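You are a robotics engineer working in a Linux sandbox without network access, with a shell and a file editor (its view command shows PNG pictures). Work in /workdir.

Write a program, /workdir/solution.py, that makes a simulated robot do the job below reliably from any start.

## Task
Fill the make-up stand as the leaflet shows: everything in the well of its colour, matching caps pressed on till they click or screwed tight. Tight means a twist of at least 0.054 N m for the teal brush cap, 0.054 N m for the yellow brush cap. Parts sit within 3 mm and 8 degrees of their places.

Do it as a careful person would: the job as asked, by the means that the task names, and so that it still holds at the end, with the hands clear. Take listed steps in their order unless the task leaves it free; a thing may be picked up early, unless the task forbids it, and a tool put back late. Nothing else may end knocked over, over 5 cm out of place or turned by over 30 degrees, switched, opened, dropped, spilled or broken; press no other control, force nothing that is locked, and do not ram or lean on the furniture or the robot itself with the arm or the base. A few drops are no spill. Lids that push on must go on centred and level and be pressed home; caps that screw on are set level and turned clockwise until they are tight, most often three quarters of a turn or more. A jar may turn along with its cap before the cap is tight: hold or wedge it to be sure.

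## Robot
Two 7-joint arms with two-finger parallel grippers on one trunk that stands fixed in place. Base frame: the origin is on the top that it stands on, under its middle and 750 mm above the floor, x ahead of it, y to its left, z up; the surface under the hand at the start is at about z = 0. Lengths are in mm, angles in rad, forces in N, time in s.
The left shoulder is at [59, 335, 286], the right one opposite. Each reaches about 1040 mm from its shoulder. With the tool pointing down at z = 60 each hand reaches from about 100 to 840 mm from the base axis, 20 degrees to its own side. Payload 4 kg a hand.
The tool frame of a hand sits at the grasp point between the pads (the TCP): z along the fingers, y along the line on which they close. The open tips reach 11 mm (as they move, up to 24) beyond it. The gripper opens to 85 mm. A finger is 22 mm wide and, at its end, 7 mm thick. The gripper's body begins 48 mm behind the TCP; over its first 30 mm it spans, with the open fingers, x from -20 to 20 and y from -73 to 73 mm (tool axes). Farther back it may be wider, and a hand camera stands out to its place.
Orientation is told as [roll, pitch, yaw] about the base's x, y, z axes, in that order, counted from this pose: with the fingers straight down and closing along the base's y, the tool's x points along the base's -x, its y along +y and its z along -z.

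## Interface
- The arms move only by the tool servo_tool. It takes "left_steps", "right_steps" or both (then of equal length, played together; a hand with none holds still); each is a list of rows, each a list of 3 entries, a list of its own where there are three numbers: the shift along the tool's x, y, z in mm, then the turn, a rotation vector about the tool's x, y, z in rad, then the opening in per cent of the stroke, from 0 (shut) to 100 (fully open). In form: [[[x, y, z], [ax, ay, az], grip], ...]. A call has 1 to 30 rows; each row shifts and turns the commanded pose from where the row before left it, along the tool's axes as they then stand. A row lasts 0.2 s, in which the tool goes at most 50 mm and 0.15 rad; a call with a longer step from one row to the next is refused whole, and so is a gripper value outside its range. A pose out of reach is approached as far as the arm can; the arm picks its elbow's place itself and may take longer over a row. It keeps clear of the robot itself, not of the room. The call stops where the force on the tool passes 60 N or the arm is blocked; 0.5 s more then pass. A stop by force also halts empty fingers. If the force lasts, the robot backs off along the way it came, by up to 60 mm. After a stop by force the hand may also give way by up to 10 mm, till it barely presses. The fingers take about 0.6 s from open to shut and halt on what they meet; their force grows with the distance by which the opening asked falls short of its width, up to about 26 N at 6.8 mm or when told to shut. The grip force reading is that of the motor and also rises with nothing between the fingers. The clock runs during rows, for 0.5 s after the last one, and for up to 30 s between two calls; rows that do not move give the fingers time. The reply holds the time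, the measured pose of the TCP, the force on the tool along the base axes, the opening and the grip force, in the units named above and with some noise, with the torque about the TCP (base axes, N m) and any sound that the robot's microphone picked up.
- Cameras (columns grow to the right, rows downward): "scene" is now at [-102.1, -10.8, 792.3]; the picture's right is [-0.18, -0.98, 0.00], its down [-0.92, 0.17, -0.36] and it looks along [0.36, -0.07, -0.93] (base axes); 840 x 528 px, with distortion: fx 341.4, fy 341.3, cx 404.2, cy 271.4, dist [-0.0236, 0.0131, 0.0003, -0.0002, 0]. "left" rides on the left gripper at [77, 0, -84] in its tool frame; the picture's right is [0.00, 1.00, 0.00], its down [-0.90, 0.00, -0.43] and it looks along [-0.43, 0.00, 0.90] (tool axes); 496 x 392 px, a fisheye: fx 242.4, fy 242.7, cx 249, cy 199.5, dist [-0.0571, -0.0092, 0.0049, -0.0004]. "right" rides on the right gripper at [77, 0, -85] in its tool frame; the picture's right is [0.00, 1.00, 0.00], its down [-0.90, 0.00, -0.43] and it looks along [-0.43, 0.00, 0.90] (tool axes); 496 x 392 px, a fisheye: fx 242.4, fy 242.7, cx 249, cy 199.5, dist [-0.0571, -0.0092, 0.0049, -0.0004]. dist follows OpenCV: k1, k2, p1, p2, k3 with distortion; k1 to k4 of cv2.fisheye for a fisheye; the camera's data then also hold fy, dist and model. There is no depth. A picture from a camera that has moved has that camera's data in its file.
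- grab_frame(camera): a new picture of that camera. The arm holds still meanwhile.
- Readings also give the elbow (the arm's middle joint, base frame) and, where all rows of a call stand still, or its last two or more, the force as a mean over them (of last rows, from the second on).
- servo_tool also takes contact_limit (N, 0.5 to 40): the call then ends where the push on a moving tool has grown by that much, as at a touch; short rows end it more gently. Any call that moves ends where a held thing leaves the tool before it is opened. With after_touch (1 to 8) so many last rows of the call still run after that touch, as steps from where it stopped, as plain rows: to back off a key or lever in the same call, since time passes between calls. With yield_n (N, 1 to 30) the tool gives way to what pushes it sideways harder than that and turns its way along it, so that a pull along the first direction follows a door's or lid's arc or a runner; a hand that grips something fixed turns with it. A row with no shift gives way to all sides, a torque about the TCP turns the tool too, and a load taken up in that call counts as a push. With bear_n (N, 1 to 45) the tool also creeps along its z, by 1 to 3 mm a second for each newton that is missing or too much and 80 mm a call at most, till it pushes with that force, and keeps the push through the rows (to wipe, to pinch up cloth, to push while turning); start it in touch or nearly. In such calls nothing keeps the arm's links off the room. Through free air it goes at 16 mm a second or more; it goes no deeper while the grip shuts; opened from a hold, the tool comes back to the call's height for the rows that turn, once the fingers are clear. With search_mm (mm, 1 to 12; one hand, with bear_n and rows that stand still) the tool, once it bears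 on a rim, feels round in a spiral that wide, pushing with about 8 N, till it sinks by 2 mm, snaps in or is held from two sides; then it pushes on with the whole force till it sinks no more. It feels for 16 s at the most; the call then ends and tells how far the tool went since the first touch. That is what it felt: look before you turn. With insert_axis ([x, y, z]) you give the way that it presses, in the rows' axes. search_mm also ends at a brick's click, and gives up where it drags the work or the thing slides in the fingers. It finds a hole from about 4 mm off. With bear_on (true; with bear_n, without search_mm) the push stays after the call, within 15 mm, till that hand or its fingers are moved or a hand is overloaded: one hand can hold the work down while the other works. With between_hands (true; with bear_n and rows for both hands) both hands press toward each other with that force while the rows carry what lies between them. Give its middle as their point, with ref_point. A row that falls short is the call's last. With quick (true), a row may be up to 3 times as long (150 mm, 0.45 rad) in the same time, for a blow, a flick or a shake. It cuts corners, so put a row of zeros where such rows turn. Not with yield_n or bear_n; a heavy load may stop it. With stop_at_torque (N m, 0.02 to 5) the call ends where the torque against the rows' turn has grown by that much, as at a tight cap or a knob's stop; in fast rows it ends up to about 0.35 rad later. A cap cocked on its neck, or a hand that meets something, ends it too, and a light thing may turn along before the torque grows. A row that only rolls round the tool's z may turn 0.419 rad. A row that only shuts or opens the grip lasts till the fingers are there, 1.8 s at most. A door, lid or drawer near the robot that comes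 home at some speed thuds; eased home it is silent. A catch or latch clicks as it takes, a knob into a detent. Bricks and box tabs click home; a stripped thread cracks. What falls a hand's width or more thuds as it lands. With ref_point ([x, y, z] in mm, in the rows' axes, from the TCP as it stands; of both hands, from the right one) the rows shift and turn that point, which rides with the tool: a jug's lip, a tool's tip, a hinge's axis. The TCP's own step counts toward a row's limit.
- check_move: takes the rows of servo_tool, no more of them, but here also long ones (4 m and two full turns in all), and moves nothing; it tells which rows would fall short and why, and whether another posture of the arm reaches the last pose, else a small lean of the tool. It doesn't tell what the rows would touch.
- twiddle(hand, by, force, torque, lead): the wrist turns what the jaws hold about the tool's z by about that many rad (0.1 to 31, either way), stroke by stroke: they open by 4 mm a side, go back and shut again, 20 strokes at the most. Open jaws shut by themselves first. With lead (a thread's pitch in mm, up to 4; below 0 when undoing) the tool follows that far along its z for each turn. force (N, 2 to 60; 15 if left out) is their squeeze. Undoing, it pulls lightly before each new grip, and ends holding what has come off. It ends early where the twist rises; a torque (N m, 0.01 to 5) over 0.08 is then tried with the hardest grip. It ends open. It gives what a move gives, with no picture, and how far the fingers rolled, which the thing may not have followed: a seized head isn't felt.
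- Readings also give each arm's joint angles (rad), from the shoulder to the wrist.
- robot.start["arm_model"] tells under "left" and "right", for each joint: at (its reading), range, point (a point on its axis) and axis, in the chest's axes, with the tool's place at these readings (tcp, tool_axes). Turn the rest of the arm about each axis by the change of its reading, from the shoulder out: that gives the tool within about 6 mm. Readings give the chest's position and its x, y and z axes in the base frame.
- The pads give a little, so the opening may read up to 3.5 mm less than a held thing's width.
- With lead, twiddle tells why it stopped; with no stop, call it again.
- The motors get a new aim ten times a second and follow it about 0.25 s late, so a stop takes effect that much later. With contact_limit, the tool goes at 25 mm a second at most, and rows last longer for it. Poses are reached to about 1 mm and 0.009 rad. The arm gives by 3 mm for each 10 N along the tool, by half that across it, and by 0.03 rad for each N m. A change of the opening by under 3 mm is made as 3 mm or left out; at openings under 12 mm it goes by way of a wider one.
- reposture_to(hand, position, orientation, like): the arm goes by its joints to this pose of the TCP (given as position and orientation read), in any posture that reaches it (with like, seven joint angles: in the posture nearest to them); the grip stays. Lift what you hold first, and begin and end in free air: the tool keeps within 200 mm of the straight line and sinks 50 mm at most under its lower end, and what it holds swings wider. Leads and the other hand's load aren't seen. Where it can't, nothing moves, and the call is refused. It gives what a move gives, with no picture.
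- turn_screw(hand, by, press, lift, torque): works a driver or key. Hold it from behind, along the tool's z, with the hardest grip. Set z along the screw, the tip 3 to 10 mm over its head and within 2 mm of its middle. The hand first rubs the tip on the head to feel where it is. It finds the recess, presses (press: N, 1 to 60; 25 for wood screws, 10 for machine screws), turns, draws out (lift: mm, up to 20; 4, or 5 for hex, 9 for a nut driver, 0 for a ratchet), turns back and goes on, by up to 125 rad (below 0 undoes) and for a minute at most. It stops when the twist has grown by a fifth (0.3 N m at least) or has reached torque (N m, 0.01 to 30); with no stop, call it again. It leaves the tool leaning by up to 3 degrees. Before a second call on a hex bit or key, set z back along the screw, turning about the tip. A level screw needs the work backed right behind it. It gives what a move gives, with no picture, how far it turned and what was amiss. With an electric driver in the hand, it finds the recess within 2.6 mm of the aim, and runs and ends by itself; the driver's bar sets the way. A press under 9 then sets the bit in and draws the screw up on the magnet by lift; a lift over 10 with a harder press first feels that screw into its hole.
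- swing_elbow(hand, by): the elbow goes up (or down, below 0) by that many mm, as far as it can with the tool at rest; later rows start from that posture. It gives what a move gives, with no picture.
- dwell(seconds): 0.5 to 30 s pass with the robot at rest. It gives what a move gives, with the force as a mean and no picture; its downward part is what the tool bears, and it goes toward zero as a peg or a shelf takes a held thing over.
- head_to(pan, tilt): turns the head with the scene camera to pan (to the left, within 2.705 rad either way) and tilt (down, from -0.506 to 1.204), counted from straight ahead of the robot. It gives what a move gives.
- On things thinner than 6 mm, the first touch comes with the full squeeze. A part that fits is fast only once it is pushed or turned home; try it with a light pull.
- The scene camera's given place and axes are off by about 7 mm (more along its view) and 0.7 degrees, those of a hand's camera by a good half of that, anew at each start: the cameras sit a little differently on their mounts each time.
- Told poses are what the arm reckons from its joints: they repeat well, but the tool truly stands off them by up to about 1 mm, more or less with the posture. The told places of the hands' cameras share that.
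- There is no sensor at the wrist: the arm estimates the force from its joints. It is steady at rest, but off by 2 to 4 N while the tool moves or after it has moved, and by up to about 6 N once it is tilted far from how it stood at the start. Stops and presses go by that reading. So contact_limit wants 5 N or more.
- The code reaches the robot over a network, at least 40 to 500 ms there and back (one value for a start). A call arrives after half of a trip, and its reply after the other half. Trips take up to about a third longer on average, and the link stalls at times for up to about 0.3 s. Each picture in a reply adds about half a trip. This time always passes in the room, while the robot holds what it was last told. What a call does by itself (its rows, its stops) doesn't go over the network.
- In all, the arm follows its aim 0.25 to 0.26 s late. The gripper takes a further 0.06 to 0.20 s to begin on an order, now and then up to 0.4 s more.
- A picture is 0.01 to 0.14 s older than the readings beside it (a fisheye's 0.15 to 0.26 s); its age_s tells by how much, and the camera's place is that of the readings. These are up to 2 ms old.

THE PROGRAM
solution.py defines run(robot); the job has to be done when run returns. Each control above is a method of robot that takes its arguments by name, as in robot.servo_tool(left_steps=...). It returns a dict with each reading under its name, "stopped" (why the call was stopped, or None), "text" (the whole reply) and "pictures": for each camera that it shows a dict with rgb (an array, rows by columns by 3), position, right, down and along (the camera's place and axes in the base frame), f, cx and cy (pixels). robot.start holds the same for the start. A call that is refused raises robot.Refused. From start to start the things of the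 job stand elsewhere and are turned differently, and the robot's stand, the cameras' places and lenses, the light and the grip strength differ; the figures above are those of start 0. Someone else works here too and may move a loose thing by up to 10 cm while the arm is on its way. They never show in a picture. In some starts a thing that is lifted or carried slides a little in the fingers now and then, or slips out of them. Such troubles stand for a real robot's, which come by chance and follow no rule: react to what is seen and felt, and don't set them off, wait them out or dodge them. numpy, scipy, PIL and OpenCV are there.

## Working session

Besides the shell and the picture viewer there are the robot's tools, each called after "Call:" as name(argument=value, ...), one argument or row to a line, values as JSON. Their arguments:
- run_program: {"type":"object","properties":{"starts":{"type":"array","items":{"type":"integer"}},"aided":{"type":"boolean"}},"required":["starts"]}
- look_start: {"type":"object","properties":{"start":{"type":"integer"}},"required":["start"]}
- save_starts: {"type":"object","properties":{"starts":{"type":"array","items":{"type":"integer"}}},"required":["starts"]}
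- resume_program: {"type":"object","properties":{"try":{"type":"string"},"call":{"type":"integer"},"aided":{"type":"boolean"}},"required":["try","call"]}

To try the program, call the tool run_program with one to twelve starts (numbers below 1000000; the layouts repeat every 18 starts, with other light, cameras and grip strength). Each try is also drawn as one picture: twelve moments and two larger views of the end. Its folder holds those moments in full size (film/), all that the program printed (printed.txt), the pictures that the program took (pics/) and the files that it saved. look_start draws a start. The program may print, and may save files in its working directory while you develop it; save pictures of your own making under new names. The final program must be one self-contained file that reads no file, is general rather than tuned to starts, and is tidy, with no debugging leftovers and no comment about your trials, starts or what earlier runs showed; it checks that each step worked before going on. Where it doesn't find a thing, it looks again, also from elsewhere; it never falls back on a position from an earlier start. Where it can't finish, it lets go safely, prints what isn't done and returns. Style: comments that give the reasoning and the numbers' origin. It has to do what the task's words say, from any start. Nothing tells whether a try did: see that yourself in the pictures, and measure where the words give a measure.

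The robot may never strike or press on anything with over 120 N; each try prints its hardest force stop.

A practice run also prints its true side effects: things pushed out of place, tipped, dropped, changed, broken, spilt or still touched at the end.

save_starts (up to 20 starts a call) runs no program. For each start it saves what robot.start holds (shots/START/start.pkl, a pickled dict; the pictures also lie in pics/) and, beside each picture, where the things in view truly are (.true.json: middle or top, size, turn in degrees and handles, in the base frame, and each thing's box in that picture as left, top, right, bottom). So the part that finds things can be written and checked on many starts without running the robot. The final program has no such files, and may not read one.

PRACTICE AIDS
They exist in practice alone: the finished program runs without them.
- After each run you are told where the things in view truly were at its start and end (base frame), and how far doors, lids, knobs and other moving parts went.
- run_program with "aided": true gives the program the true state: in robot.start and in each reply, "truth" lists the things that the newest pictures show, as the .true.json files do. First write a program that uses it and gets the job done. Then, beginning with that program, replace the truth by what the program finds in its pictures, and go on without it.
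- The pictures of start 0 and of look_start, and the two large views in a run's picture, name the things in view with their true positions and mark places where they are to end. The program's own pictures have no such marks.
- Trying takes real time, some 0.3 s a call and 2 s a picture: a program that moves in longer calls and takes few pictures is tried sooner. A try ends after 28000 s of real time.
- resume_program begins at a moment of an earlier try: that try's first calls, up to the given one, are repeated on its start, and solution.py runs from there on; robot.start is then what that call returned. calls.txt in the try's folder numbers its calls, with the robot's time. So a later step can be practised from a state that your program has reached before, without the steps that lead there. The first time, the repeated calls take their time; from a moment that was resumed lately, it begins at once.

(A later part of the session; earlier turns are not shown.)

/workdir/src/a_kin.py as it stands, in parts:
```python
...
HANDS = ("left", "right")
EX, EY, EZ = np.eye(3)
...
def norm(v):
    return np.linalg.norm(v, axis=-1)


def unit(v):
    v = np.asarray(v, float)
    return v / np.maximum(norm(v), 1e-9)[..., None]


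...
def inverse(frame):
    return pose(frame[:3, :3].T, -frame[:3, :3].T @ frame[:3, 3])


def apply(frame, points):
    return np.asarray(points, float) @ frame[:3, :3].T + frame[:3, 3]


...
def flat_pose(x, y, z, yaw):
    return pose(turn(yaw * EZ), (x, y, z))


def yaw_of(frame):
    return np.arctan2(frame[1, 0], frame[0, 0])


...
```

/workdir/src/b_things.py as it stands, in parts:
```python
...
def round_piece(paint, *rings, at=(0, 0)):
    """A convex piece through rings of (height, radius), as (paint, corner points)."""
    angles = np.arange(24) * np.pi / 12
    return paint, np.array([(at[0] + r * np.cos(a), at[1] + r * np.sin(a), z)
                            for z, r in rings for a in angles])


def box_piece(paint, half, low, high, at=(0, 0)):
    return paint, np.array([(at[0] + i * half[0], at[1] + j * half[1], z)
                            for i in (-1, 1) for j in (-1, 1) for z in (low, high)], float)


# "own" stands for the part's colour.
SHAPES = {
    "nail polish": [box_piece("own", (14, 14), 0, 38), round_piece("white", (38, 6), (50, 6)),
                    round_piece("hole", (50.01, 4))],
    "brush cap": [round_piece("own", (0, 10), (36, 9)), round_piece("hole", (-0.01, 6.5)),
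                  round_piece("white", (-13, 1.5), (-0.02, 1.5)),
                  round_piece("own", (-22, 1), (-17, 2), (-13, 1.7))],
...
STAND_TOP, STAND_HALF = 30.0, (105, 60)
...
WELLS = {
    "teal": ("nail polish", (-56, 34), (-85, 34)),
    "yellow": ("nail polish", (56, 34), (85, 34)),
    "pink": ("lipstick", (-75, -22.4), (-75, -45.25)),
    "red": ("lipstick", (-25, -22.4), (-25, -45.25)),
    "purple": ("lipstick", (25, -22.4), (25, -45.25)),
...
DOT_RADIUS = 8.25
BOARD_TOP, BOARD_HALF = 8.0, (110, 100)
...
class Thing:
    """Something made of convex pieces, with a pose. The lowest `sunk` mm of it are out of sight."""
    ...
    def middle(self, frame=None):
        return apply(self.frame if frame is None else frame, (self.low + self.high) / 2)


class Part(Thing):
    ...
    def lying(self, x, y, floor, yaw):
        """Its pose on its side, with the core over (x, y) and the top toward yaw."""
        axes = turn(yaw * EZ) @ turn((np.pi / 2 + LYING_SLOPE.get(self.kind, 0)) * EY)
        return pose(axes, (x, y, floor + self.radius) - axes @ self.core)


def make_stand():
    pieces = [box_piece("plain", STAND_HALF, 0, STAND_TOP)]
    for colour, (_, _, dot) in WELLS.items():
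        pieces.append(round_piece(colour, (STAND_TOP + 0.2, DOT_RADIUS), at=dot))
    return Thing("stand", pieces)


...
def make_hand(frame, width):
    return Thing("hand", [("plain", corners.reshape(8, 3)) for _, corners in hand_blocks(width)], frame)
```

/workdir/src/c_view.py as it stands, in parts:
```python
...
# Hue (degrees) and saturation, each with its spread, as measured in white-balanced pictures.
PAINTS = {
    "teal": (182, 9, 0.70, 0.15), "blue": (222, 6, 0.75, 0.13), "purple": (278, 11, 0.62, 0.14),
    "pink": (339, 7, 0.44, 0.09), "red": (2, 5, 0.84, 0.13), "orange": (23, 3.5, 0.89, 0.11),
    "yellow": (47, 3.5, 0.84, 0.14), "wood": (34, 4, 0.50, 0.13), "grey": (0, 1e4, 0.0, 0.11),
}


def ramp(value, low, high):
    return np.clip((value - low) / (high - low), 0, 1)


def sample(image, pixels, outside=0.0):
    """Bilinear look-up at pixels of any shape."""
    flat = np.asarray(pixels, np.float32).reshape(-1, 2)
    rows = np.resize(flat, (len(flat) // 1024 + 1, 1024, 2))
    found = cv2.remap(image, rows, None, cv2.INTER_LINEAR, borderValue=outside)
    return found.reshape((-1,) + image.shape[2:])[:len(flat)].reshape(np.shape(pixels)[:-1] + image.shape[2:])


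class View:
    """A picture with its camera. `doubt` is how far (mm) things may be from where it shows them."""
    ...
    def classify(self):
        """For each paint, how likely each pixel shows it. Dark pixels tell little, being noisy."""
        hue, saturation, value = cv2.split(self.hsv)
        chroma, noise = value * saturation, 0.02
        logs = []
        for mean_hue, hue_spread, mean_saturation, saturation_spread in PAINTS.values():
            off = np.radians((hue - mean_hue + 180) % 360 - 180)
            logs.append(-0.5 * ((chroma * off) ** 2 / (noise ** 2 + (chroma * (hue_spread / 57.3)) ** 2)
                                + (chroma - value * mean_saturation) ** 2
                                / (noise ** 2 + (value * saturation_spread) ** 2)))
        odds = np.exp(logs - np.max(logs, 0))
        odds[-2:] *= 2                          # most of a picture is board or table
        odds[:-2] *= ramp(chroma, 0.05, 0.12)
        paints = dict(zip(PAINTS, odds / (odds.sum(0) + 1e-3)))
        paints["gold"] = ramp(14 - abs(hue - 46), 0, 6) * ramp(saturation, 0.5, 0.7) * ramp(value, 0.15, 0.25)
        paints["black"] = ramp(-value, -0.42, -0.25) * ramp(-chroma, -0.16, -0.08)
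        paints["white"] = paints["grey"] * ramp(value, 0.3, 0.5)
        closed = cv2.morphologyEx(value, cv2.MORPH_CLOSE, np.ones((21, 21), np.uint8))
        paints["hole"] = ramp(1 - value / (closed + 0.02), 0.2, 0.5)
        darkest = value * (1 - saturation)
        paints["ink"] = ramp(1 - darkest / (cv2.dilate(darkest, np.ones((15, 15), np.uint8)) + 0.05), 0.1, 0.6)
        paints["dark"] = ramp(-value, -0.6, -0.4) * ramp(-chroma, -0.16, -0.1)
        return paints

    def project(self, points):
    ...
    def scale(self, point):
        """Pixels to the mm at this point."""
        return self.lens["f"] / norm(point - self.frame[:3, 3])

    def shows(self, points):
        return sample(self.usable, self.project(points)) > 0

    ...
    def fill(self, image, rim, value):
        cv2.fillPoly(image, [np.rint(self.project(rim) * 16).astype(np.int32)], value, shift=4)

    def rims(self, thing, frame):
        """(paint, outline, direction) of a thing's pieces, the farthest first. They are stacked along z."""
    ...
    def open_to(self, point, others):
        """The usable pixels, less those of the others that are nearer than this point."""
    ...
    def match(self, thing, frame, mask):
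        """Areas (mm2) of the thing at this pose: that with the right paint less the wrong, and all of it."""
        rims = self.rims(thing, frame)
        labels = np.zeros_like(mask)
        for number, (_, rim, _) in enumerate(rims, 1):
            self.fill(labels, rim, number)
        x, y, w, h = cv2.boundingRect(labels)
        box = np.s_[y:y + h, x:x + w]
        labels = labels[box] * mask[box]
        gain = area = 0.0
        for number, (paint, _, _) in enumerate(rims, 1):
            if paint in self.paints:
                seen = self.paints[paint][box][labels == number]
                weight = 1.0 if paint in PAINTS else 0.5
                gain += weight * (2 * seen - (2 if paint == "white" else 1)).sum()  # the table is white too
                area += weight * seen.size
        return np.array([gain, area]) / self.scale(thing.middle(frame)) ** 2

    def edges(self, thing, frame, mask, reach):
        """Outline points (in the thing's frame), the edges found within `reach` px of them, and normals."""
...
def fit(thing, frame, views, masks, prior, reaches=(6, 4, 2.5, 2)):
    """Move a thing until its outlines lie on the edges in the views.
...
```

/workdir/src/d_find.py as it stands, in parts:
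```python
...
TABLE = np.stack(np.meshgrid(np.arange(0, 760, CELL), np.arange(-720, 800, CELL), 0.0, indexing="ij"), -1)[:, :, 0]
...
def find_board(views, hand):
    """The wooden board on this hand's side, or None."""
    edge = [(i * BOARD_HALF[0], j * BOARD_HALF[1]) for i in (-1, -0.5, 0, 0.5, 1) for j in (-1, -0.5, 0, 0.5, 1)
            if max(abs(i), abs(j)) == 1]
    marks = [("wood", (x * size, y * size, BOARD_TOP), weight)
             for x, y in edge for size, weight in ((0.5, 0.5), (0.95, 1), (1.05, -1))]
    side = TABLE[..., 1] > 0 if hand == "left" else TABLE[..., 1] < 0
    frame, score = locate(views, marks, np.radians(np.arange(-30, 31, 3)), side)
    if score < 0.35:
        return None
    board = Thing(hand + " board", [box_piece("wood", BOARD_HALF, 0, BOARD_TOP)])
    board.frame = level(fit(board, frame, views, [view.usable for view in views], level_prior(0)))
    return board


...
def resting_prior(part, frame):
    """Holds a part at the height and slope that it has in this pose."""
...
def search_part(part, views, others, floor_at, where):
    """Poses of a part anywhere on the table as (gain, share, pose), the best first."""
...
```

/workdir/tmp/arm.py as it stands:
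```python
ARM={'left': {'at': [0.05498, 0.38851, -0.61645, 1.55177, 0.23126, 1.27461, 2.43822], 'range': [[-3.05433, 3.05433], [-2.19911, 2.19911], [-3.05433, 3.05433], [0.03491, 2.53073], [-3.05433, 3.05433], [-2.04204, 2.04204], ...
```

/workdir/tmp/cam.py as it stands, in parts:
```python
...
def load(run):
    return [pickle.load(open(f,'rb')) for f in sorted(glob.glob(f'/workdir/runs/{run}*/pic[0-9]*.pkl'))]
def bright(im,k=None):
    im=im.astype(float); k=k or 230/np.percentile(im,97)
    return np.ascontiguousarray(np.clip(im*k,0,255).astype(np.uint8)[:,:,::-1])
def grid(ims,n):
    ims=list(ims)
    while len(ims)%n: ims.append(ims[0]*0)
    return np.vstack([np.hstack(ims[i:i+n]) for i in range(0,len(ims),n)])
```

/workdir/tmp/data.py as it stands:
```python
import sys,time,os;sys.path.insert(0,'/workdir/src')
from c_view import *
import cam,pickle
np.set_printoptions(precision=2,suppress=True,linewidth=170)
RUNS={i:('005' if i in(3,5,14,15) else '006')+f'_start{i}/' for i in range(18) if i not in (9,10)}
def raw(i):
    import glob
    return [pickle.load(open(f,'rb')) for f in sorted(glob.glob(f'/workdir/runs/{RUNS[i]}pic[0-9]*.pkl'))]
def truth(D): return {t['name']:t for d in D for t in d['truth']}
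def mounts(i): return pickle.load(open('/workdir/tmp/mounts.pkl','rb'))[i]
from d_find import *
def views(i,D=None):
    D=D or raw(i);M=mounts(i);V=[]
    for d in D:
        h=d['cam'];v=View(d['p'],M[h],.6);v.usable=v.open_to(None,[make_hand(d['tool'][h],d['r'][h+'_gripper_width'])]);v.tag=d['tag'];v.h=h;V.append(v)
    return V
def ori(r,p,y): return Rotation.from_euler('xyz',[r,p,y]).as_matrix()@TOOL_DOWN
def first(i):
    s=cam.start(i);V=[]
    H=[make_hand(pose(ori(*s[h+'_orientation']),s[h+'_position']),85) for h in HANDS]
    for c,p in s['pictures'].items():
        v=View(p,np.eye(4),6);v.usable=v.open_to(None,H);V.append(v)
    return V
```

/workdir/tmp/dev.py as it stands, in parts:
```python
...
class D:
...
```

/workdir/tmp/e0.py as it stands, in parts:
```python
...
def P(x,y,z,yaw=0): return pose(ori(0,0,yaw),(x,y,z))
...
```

```bash
cd /workdir
python3 - <<'E'
s=open('src/c_view.py').read()
old=s[s.index("        x, y, w, h = cv2.boundingRect(labels)"):s.index("        for number, (paint, _, _) in enumerate(rims, 1):\n            if paint in self.paints")]
new='''        x, y, w, h = cv2.boundingRect(labels)
        box = np.s_[max(y - 4, 0):y + h + 4, max(x - 4, 0):x + w + 4]
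        inner, outer = (cv2.dilate(labels[box], np.ones((n, n), np.uint8)) > 0 for n in (3, 9))
        beyond = self.paints[thing.colour][box][outer & ~inner & (mask[box] > 0)]
        gain, area = -np.maximum(2 * beyond - 1, 0).sum(), 0.0      # its colour must end at its outline
        labels = labels[box] * mask[box]
'''
s=s.replace(old,new)
open('src/c_view.py','w').write(s)
E
cat > tmp/t11.py <<'E'
from data import *
import multiprocessing as mp
cv2.setNumThreads(1)
def inside(frame,half,p): return (abs(apply(inverse(frame),p)[...,:2])<half).all(-1)
def one(i):
    out=[];D=raw(i);T=truth(D);V=views(i,D);t0=time.time()
    st=make_stand();sv=[v for v in V if v.tag=='stand' and v.h=='left']
    B=[v for v in V if v.tag=='board']
    t=[t for t in D[0]['truth']+D[3]['truth'] if t['name']=='make-up stand'][0]
    T={**T,**truth(D[:6])}
    st.frame=flat_pose(*t['centre'][:2],0,np.radians(t['yaw']))
    boards={h:find_board([v for v in B if v.h==h],h) for h in HANDS}
    def floor_at(p):
        return np.maximum(STAND_TOP*inside(st.frame,STAND_HALF,p),BOARD_TOP*(inside(boards['left'].frame,BOARD_HALF,p)|inside(boards['right'].frame,BOARD_HALF,p)))
    others=[]
    for c,(_,_,dot) in WELLS.items():
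        d=Thing('dot',[round_piece(c,(STAND_TOP,DOT_RADIUS+1),at=dot)],st.frame);d.colour=c;others.append(d)
    others.append(st)
    names=[(c,'nail polish') for c in('teal','yellow')]+[('blue','blusher brush')]+[(c,'brush cap') for c in('teal','yellow')]+[(c,k) for k in('lipstick cap','lipstick') for c in('pink','red','purple','orange')]
    res={}
    for c,k in names:
        p=Part(c,k);h='right' if 'cap' in k else 'left'
        where=norm(TABLE-boards[h].frame[:3,3])<290
        f=search_part(p,[v for v in B if v.h==h],others,floor_at,where)
        t=T[p.name]
        if not f: out.append(f'{i} {p.name} NONE');continue
        p.frame=f[0][2];others.append(p);res[p.name]=p.frame
        e=p.middle()-t['centre'];tilt=np.degrees(np.arccos(p.frame[2,2]))
        if t['tilt']>45: dy=(np.degrees(np.arctan2(p.frame[1,2],p.frame[0,2]))-t['yaw'])%180-90
        else: dy=(np.degrees(yaw_of(p.frame))-t['yaw']+45)%90-45 if p.square else 0
        away=unit(p.middle()-boards[h].frame[:3,3])@p.frame[:3,2]
        if norm(e)>2.2 or abs(tilt-t['tilt'])>3 or abs(dy)>2.5 or f[0][1]<.55 or (t['tilt']>45 and k!='brush cap' and away<0):
            out.append(f"{i} {p.name} {t['centre']} e={e} tilt {tilt:.0f}/{t['tilt']} dyaw {dy:.1f} away {away:.1f} {[(round(g),round(float(s),2)) for g,s,_ in f[:4]]}")
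    pickle.dump(dict(parts=res,stand=st.frame,boards={h:b.frame for h,b in boards.items()}),open(f'found{i}.pkl','wb'))
    return '\n'.join(out+[f'-- {i} {time.time()-t0:.0f}s'])
if __name__=='__main__':
    L=[int(a) for a in sys.argv[1:]] or list(RUNS)
    with mp.Pool(2) as P:
        for r in P.imap(one,L): print(r,flush=True)
E
cd tmp; OMP_NUM_THREADS=1 OPENBLAS_NUM_THREADS=1 timeout 560 python3 t11.py 0 3 5 14
```

```text
0 teal nail polish [368.0, 270.0, 33.0] e=[-0.47  0.25 -0.4 ] tilt 0/0 dyaw 2.3 away 0.5 [(230, 0.21), (-225, -0.15), (-228, -0.15), (-252, -0.17)]
0 yellow nail polish [159.0, 267.0, 14.0] e=[-2.59  1.98 -5.01] tilt 83/90 dyaw 1.5 away 1.0 [(138, 0.09), (13, 0.01), (-73, -0.04), (-96, -0.07)]
0 blue blusher brush NONE
0 teal brush cap [316.0, -165.0, 18.0] e=[-2.52 -3.17 -0.4 ] tilt 84/92 dyaw 3.8 away 0.9 [(-197, -0.24), (-231, -0.28)]
0 yellow brush cap [339.0, -304.0, 18.0] e=[ 1.05 -1.19  1.45] tilt 91/92 dyaw 15.1 away -0.5 [(-145, -0.23), (-180, -0.24)]
0 purple lipstick cap [398.0, -137.0, 10.0] e=[-0.66 -2.39 -0.08] tilt 90/90 dyaw 0.4 away 0.8 [(593, 0.75), (561, 0.69), (37, 0.07)]
0 orange lipstick cap [301.0, -358.0, 30.0] e=[-0.88 -1.13 -2.97] tilt 1/0 dyaw 0.0 away 0.2 [(422, 0.64), (46, 0.05), (-14, -0.02)]
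0 pink lipstick [288.0, 329.0, 44.0] e=[-0.58  0.19 -0.02] tilt 0/0 dyaw 0.0 away 0.4 [(86, 0.17)]
0 red lipstick [357.0, 170.0, 44.0] e=[-0.18 -0.23 -1.89] tilt 0/0 dyaw 0.0 away 0.4 [(23, 0.05)]
0 purple lipstick [360.0, 325.0, 44.0] e=[-0.64  0.07 -0.08] tilt 0/0 dyaw 0.0 away 0.4 [(-24, -0.08)]
0 orange lipstick [156.0, 186.0, 9.0] e=[-1.83 -0.4  -2.36] tilt 90/90 dyaw 0.8 away 0.9 [(26, 0.03)]
-- 0 4s
3 teal nail polish [157.0, 232.0, 14.0] e=[-3.73  5.28 -1.36] tilt 71/90 dyaw -8.1 away 1.0 [(-295, -0.19), (-504, -0.31), (-645, -0.41), (-730, -0.6)]
3 yellow nail polish [436.0, 247.0, 29.0] e=[-0.06  0.29 -2.95] tilt 15/17 dyaw -1.7 away 0.4 [(536, 0.66), (420, 0.43), (355, 0.39), (306, 0.32)]
3 blue blusher brush NONE
3 teal brush cap [371.0, -299.0, 18.0] e=[  5.5  -19.29  -1.49] tilt 68/92 dyaw 7.0 away 0.6 [(-242, -0.29), (-267, -0.33)]
3 yellow brush cap [324.0, -299.0, 18.0] e=[-0.98 -3.62 -1.98] tilt 91/92 dyaw 14.9 away 0.6 [(-108, -0.13), (-200, -0.24)]
3 red lipstick cap [299.0, -442.0, 10.0] e=[-0.11 -0.68 -0.19] tilt 90/90 dyaw 0.5 away 1.0 [(207, 0.22), (176, 0.18), (-27, -0.03)]
3 purple lipstick cap [265.0, -191.0, 23.0] e=[-0.57 -1.62 -2.73] tilt 40/43 dyaw 0.0 away 0.7 [(693, 0.72), (687, 0.7), (634, 0.68), (202, 0.28)]
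3 pink lipstick [184.0, 135.0, 36.0] e=[-0.94  0.43 -0.11] tilt 0/0 dyaw 0.0 away 0.3 [(-24, -0.05)]
3 red lipstick [292.0, 277.0, 44.0] e=[-1.24  0.13 -0.01] tilt 0/0 dyaw 0.0 away 0.4 [(62, 0.14)]
3 purple lipstick [382.0, 257.0, 44.0] e=[-1.54  0.28 -0.07] tilt 1/0 dyaw 0.0 away 0.4 [(-81, -0.26)]
3 orange lipstick [262.0, 215.0, 44.0] e=[-1.06  0.08  0.13] tilt 0/0 dyaw 0.0 away 0.6 [(96, 0.2)]
-- 3 4s
5 teal nail polish [303.0, 316.0, 33.0] e=[ 2.21  0.46 -7.66] tilt 0/0 dyaw 0.9 away 0.5 [(294, 0.27), (-34, -0.03), (-44, -0.03), (-137, -0.09)]
5 yellow nail polish [300.0, 429.0, 14.0] e=[ 1.31  2.49 -6.16] tilt 88/90 dyaw 89.9 away 1.0 [(567, 0.56), (489, 0.5), (323, 0.27), (305, 0.26)]
5 blue blusher brush NONE
5 teal brush cap [77.0, -204.0, 10.0] e=[21.99 -2.32  1.27] tilt 92/92 dyaw -17.0 away -0.9 [(-327, -0.39), (-372, -0.47)]
5 yellow brush cap [247.0, -289.0, 18.0] e=[-1.13 -3.85 -7.25] tilt 92/92 dyaw 0.5 away 0.6 [(470, 0.61), (-111, -0.16)]
5 pink lipstick cap [177.0, -262.0, 30.0] e=[-0.11 -1.36 -0.52] tilt 0/0 dyaw 0.0 away 0.3 [(371, 0.53)]
5 red lipstick cap [124.0, -152.0, 10.0] e=[-0.31 -0.17 -4.07] tilt 92/90 dyaw -0.6 away 0.9 [(530, 0.58), (485, 0.5), (177, 0.22), (-340, -0.35)]
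5 purple lipstick cap [272.0, -143.0, 30.0] e=[ 0.77 -2.03 -0.59] tilt 0/0 dyaw 0.0 away 0.4 [(421, 0.61), (25, 0.03), (-30, -0.03)]
5 pink lipstick [152.0, 210.0, 44.0] e=[-0.76 -2.52 -7.69] tilt 0/0 dyaw 0.0 away 0.3 [(22, 0.04)]
5 red lipstick [223.0, 321.0, 44.0] e=[ 0.19 -0.12 -2.75] tilt 1/0 dyaw 0.0 away 0.6 [(-38, -0.1)]
5 purple lipstick [212.0, 439.0, 9.0] e=[-1.03  1.96 -4.42] tilt 91/90 dyaw 0.5 away 1.0 [(259, 0.33), (-224, -0.3), (-340, -0.57)]
5 orange lipstick [173.0, 385.0, 44.0] e=[-1.03  1.48 -7.61] tilt 0/0 dyaw 0.0 away 0.3 [(81, 0.15)]
-- 5 4s
14 teal nail polish [274.0, 228.0, 33.0] e=[ 0.11  0.13 -0.39] tilt 0/0 dyaw 1.4 away 0.7 [(-237, -0.21), (-658, -0.44), (-739, -0.54), (-798, -0.55)]
14 yellow nail polish [345.0, 333.0, 33.0] e=[-0.33 -0.06 -0.24] tilt 0/0 dyaw -0.0 away 0.3 [(364, 0.49), (213, 0.21), (158, 0.15), (114, 0.12)]
14 blue blusher brush NONE
14 teal brush cap [256.0, -137.0, 17.0] e=[ 1.87 -3.12  5.29] tilt 88/55 dyaw -19.0 away 1.0 [(400, 0.5), (-3, -0.0)]
14 yellow brush cap [294.0, -377.0, 10.0] e=[ 1.79 -2.17  0.8 ] tilt 90/92 dyaw 5.4 away -0.6 [(-252, -0.31), (-448, -0.57)]
14 red lipstick cap [272.0, -383.0, 10.0] e=[ 1.31 -0.62 -1.59] tilt 94/90 dyaw -1.5 away 0.9 [(34, 0.05), (24, 0.03), (15, 0.02), (-15, -0.02)]
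14 pink lipstick [229.0, 237.0, 44.0] e=[-0.41 -0.01 -1.33] tilt 1/0 dyaw 0.0 away 0.5 [(-85, -0.18)]
14 red lipstick [349.0, 218.0, 44.0] e=[ 0.09 -0.24  0.07] tilt 0/0 dyaw 0.0 away 0.7 [(-24, -0.06)]
14 purple lipstick [406.0, 303.0, 44.0] e=[0.14 0.3  0.01] tilt 0/0 dyaw 0.0 away 0.4 [(5, 0.01)]
14 orange lipstick [204.0, 302.0, 44.0] e=[-0.6   0.41 -2.06] tilt 1/0 dyaw 0.0 away 0.3 [(81, 0.15), (-339, -0.43)]
-- 14 3s
```

```bash
cd /workdir/tmp; cat > show.py <<'E'
from data import *
def crop(v,p,frame,size=130,px=200,paint=True):
    c=v.project(p.middle(frame));k=px/(size*v.scale(p.middle(frame)))
    M=np.array([[k,0,px/2-k*c[0]],[0,k,px/2-k*c[1]]])
    im=cv2.warpAffine(np.clip(v.rgb*190,0,255).astype(np.uint8)[:,:,::-1].copy(),M,(px,px),flags=cv2.INTER_CUBIC)
    pm=cv2.warpAffine((np.dstack([v.paints['black'],v.paints[p.colour],v.paints['gold' if p.kind in('lipstick','blusher brush') else 'hole']])*255*(.3+.7*v.usable[...,None])).astype(np.uint8),M,(px,px))
    for _,rim,_ in v.rims(p,frame):
        q=np.rint((v.project(rim)*k+M[:,2])*16).astype(np.int32)
        cv2.polylines(pm if paint else im,[q],True,(255,255,255),1,cv2.LINE_AA,4)
    return np.vstack([im,pm]) if paint else im
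if __name__=='__main__':
    i=int(sys.argv[1]);V=views(i);F=pickle.load(open(f'found{i}.pkl','rb'))['parts'];ims=[]
    for n in sys.argv[2:]:
        p=Part(*n.split(' ',1));h='right' if 'cap' in n else 'left'
        if n not in F: t=truth(raw(i))[n];F[n]=flat_pose(*t['centre'][:2],8,0)
        ims+=[crop(v,p,F[n]) for v in V if v.h==h and v.tag=='board']
    cv2.imwrite('o.png',cam.grid(ims,6))
E
python3 show.py 0 'teal nail polish' 'blue blusher brush' 'teal brush cap' 'red lipstick'
```

```text
(no output)
```

View /workdir/tmp/o.png

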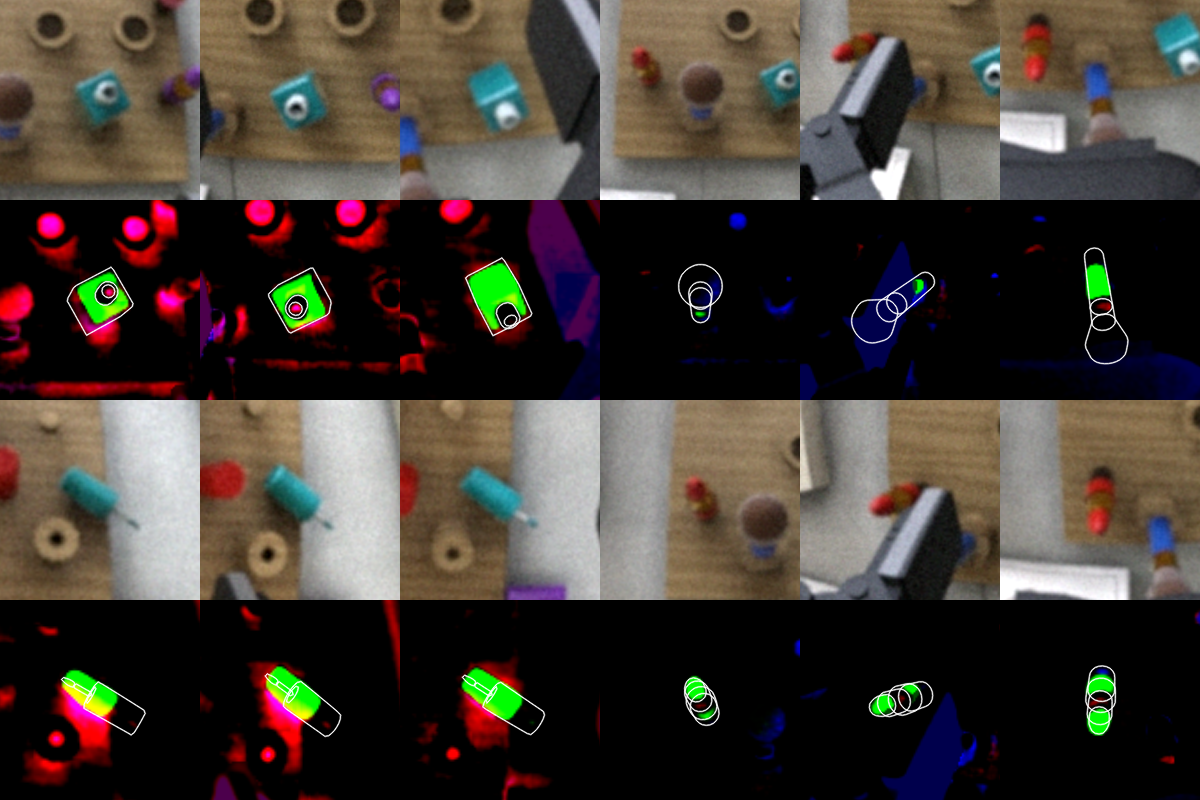

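```bash
cd /workdir/tmp; cat > t12.py <<'E'
from data import *
import collections
S=collections.defaultdict(list)
for i in RUNS:
    D=raw(i);V=views(i,D)
    for d,v in zip(D,V):
        T={t['name']:t for t in d['truth']};P=[]
        for n,t in T.items():
            c,k=n.split(' ',1)
            if k in SHAPES and t['tilt']<2:
                p=Part(c,k);p.frame=flat_pose(*t['centre'][:2],t['foot_top_z'][0],np.radians(t['yaw']));p.sunk=24 if c=='blue' else None;P.append(p)
        for p in P:
            if not v.shows(p.middle()) or v.scale(p.middle())<.6: continue
            m=v.open_to(p.middle(),[q for q in P if q is not p]);L=np.zeros_like(m);R=v.rims(p,p.frame)
            for j,(pt,rim,_) in enumerate(R,1): v.fill(L,rim,j)
            for j,(pt,rim,_) in enumerate(R,1):
                k=cv2.erode(((L==j)&(m>0)).astype(np.uint8),np.ones((5,5) if pt in PAINTS else (3,3),np.uint8))>0
                S[pt].append(np.c_[v.hsv[k],np.full(k.sum(),i)])
        if v.tag=='board':
            b=pickle.load(open(f'found{i}.pkl','rb'))['boards'][v.h] if 0 else None
            b=np.array(truth(D)['blue blusher brush']['centre'])*(1,1,0)+(-75,30-500*(v.h=='right'),8)
            pts=b+np.c_[np.random.uniform(-80,80,(500,2)),np.zeros(500)];px=v.project(pts);ok=sample(v.open_to(None,P),px)>0
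            S['wood'].append(np.c_[sample(v.hsv,np.rint(px[ok])),np.full(ok.sum(),i)])
S={k:np.vstack(v) for k,v in S.items()};pickle.dump(S,open('samples.pkl','wb'))
im=np.full((800,1200,3),255,np.uint8)
col=dict(teal=(180,180,0),blue=(255,0,0),purple=(200,0,150),pink=(200,150,255),red=(0,0,255),orange=(0,128,255),yellow=(0,220,220),wood=(40,80,120),gold=(0,160,0),black=(0,0,0),white=(170,170,170),hair=(255,200,100),hole=(90,90,90))
for k,a in S.items():
    h=(a[:,0]+120)%360-120
    print(k,len(a),'h',np.percentile(h,[3,25,50,75,97]).round(0),'s',np.percentile(a[:,1],[3,25,50,75,97]),'v',np.percentile(a[:,2],[3,25,50,75,97]),'c',np.percentile(a[:,1]*a[:,2],[3,25,97]))
    for j in np.random.choice(len(a),1500):
        if -40<h[j]<80: cv2.circle(im,(int((h[j]+40)*5),int(790-a[j,1]*780)),1,col[k],-1)
        if k in('gold','wood','black','yellow','teal'): cv2.circle(im,(600+int(a[j,2]*450),int(790-a[j,1]*780)),1,col[k],-1)
cv2.imwrite('o.png',im)
E
python3 t12.py
```

```text
black 12184 h [-17.  24.  31.  35.  76.] s [0.05 0.38 0.53 0.65 0.85] v [0.05 0.1  0.14 0.22 0.39] c [0.01 0.04 0.2 ]
pink 24248 h [-32. -25. -19. -14.  -4.] s [0.36 0.45 0.48 0.52 0.58] v [0.5  0.74 0.93 1.2  1.44] c [0.27 0.38 0.62]
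gold 17907 h [22. 31. 35. 39. 42.] s [0.54 0.74 0.8  0.87 0.95] v [0.39 0.49 0.57 0.67 0.82] c [0.27 0.4  0.6 ]
red 16208 h [-8.  1.  2.  4.  8.] s [0.46 0.79 0.84 0.88 0.93] v [0.3  0.55 0.71 0.89 1.15] c [0.25 0.45 0.9 ]
purple 16837 h [-92. -87. -83. -76. -52.] s [0.38 0.58 0.63 0.67 0.71] v [0.22 0.38 0.55 0.72 0.98] c [0.13 0.23 0.62]
teal 31156 h [ 99. 171. 179. 183. 188.] s [0.22 0.44 0.58 0.67 0.8 ] v [0.22 0.36 0.47 0.6  1.  ] c [0.08 0.17 0.59]
white 3639 h [ 48.  92. 165. 184. 203.] s [0.03 0.08 0.12 0.17 0.37] v [0.42 0.62 0.79 0.99 1.33] c [0.03 0.06 0.25]
hole 1463 h [ 45.  77. 148. 175. 200.] s [0.04 0.08 0.12 0.19 0.42] v [0.14 0.26 0.37 0.5  0.74] c [0.02 0.03 0.14]
blue 4494 h [220. 221. 222. 223. 225.] s [0.65 0.75 0.78 0.8  0.83] v [0.42 0.59 0.7  0.8  0.99] c [0.31 0.45 0.77]
hair 14060 h [ 8. 18. 20. 22. 28.] s [0.13 0.32 0.4  0.47 0.55] v [0.24 0.33 0.4  0.47 0.62] c [0.07 0.13 0.21]
wood 41136 h [30. 33. 34. 35. 38.] s [0.29 0.37 0.41 0.45 0.55] v [0.33 0.57 0.67 0.78 0.95] c [0.16 0.24 0.34]
orange 21597 h [19. 22. 23. 25. 27.] s [0.67 0.86 0.89 0.92 0.96] v [0.48 0.74 0.95 1.21 1.44] c [0.42 0.66 1.25]
yellow 17687 h [40. 46. 48. 49. 50.] s [0.63 0.76 0.82 0.88 0.94] v [0.48 0.76 0.91 1.04 1.36] c [0.37 0.61 1.1 ]
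```

View /workdir/tmp/o.png

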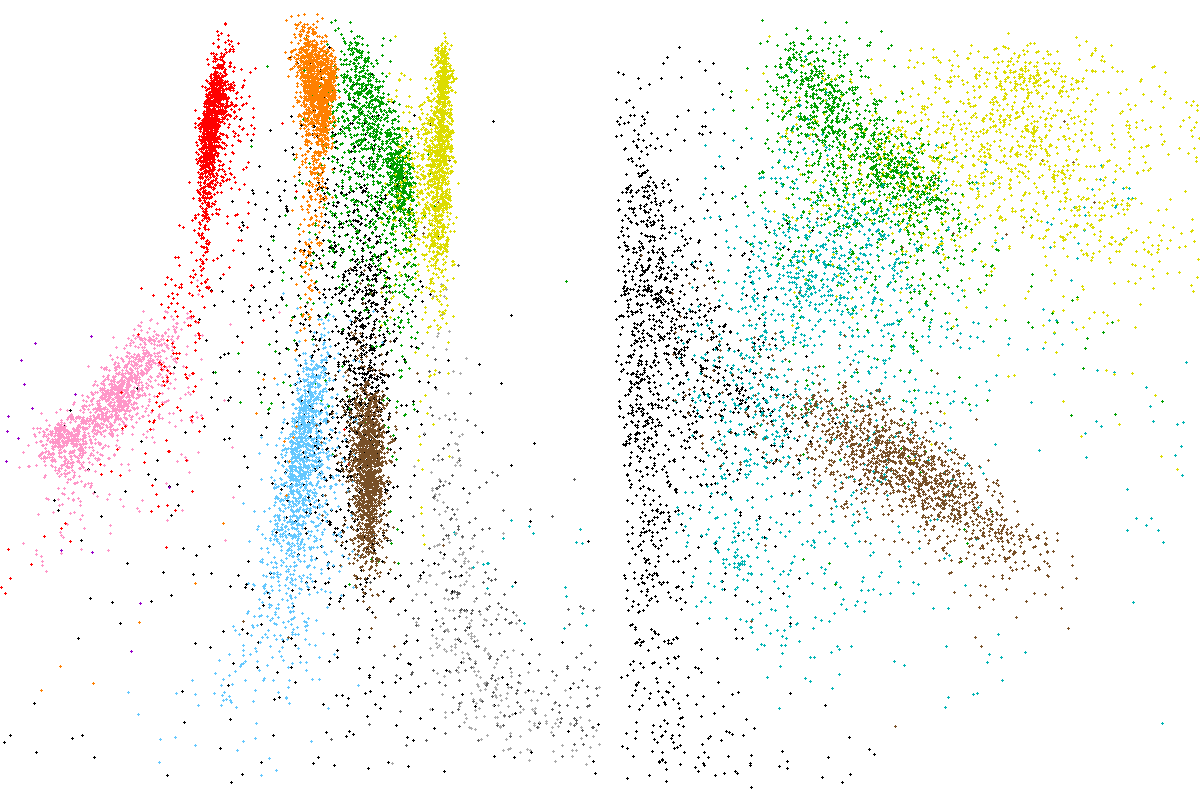

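```bash
cd /workdir; python3 - <<'E'
s=open('src/c_view.py').read()
old=s[s.index("PAINTS = {"):s.index("def ramp")]
new='''PAINTS = {
    "teal": (176, 18, 0.58, 0.17), "blue": (222, 5, 0.77, 0.12), "purple": (278, 12, 0.62, 0.13),
    "pink": (340, 7, 0.48, 0.08), "red": (2, 4, 0.84, 0.11), "orange": (23, 3, 0.88, 0.11),
    "yellow": (47.5, 3, 0.81, 0.13), "gold": (35, 3.5, 0.82, 0.09), "hair": (20, 3, 0.40, 0.09),
    "wood": (34, 3, 0.43, 0.11), "grey": (0, 1e4, 0.0, 0.10),
}


'''
s=s.replace(old,new)
s=s.replace('''        paints["gold"] = ramp(14 - abs(hue - 46), 0, 6) * ramp(saturation, 0.5, 0.7) * ramp(value, 0.15, 0.25)\n''','')
s=s.replace('ramp(chroma, 0.05, 0.12)','ramp(chroma, 0.04, 0.09)')
s=s.replace('paints["black"] = ramp(-value, -0.42, -0.25) * ramp(-chroma, -0.16, -0.08)','paints["black"] = ramp(-value, -0.42, -0.25) * ramp(-chroma, -0.22, -0.14)')
open('src/c_view.py','w').write(s)
E
cd tmp; python3 - <<'E'
from data import *
ims=[]
for run,js,n in (('009',[0,4,5,6],['yellow nail polish']*2+['yellow brush cap']*2),('011',[2,5,6,10],['yellow brush cap']*4)):
    D=cam.load(run)
    for j,name in zip(js,n):
        d=D[j];t={t['name']:t for t in d['truth']}[name];c=cam.project(d['p'],t['centre']);k=300/(90*242/norm(np.array(t['centre'])-d['p']['position']))
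        ims.append(cv2.warpAffine(cam.bright(d['p']['rgb']),np.array([[k,0,150-k*c[0]],[0,k,150-k*c[1]]]),(300,300),flags=cv2.INTER_CUBIC))
cv2.imwrite('o.png',cam.grid(ims,4))
E
```

```text
(no output)
```

View /workdir/tmp/o.png

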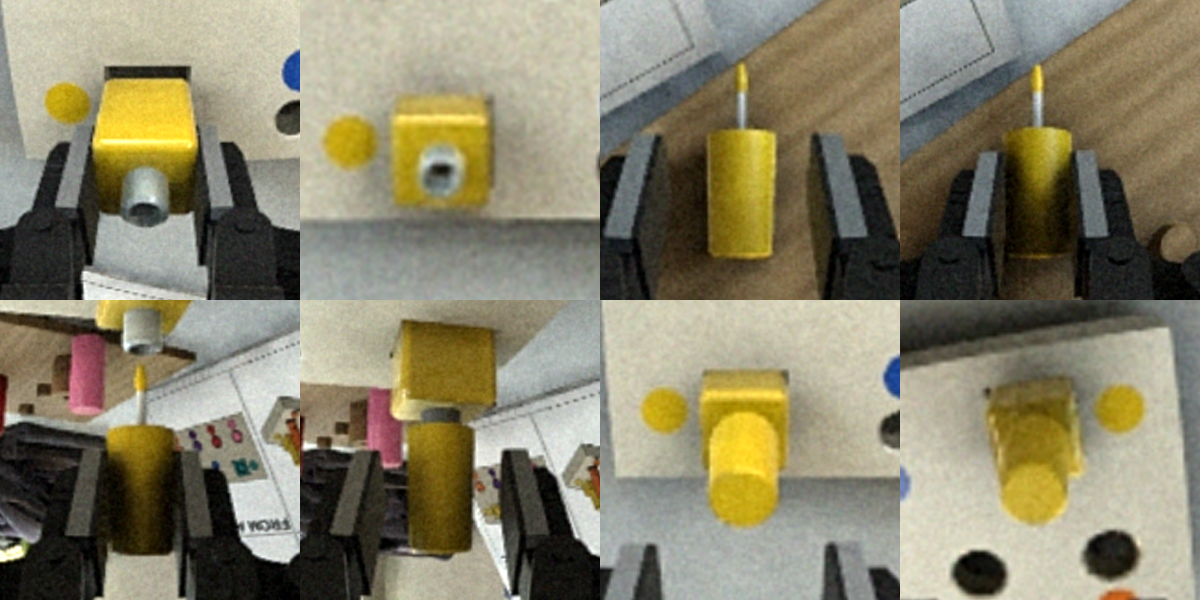

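```bash
cd /workdir; python3 - <<'E'
s=open('src/b_things.py').read()
old=s[s.index("def box_piece"):s.index('# "own" stands')]
new='''def box_piece(paint, half, height, rounding=0.0):
    """A box on the plane z = 0, with rounded edges if asked."""
    size = np.array([*half, height / 2])
    steps = np.array(list(np.ndindex(2, 2, 2)))
    corner = size - rounding + rounding * unit(steps[1:] if rounding else steps[:1])
    return paint, ((2 * steps - 1)[:, None] * corner).reshape(-1, 3) + size * EZ


'''
s=s.replace(old,new).replace('box_piece("own", (14, 14), 0, 38)','box_piece("own", (14, 14), 38, 2.5)').replace('STAND_HALF, 0, STAND_TOP','STAND_HALF, STAND_TOP')
open('src/b_things.py','w').write(s)
s=open('src/d_find.py').read().replace('BOARD_HALF, 0, BOARD_TOP','BOARD_HALF, BOARD_TOP');open('src/d_find.py','w').write(s)
E
cd tmp; cat > t13.py <<'E'
from data import *
D=cam.load('009')
def V(d):
    v=View(d['p'],np.eye(4),.01);v.usable=v.open_to(None,[make_hand(d['tool']['right'],d['r']['right_gripper_width']-5)]);return v
def res(p,f,v):
    P,E,N=v.edges(p,f,v.usable,3);return P,((v.project(apply(f,P))-E)*N).sum(1)
d=D[5];v=V(d)
for L in (35,36,37,38):
  for r in (9.5,9,8.5,8):
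    SHAPES['brush cap']=[round_piece("own", (0, 10), (L, r)), round_piece("hole", (-0.01, 6.5)),round_piece("white", (L-49, 1.5), (-0.02, 1.5)),round_piece("own", (L-58, 1), (L-53, 2), (L-49, 1.7))]
    p=Part('yellow','brush cap');f=p.lying(383,-236,8,np.radians(143))
    f=fit(p,f,[v],[v.usable],resting_prior(p,f),(14,10,6));f=fit(p,f,[v],[v.usable],lambda t:(t[2,:3]-f[2,:3])/.004,(6,4,3,2))
    P,e=res(p,f,v);print(L,r,len(e),np.abs(e).mean().round(2),p.middle(f))
d=D[0];v=V(d)
for r in (1,2,2.5,3,4):
    SHAPES['nail polish'][0]=box_piece('own',(14,14),38,r);p=Part('yellow','nail polish');f=flat_pose(315,-44,35,np.radians(106))
    f=fit(p,f,[v],[v.usable],no_prior,(14,10,6,4,3,2));P,e=res(p,f,v);print(r,len(e),np.abs(e).mean().round(2),p.middle(f),f[:3,2])
E
python3 t13.py
```

```text
35 9.5 115 0.59 [ 391.47 -239.26   23.71]
35 9 116 0.45 [ 391.39 -239.2    24.43]
35 8.5 115 0.38 [ 391.34 -239.16   24.57]
35 8 114 0.53 [ 391.27 -239.15   24.95]
36 9.5 117 0.41 [ 391.38 -239.09   20.3 ]
36 9 115 0.28 [ 391.35 -239.06   20.35]
36 8.5 115 0.42 [ 391.29 -239.05   20.36]
36 8 114 0.58 [ 391.2  -239.05   20.57]
37 9.5 113 0.38 [ 391.3  -238.99   16.94]
37 9 112 0.43 [ 391.26 -238.95   17.35]
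37 8.5 112 0.58 [ 391.11 -238.9    18.04]
37 8 112 0.74 [ 390.92 -238.8    18.56]
38 9.5 108 0.48 [ 391.25 -238.9    12.67]
38 9 108 0.63 [ 391.15 -238.83   13.53]
38 8.5 108 0.8 [ 390.88 -238.7    14.82]
38 8 108 0.96 [ 390.53 -238.49   16.41]
1 83 0.44 [319.51 -44.15  56.75] [0.02 0.02 1.  ]
2 82 0.4 [318.03 -44.57  58.84] [0.01 0.01 1.  ]
2.5 82 0.39 [317.2  -44.77  59.99] [0.01 0.01 1.  ]
3 82 0.36 [316.36 -44.98  61.16] [0.01 0.01 1.  ]
4 82 0.32 [314.6  -45.42  63.59] [0. 0. 1.]
```

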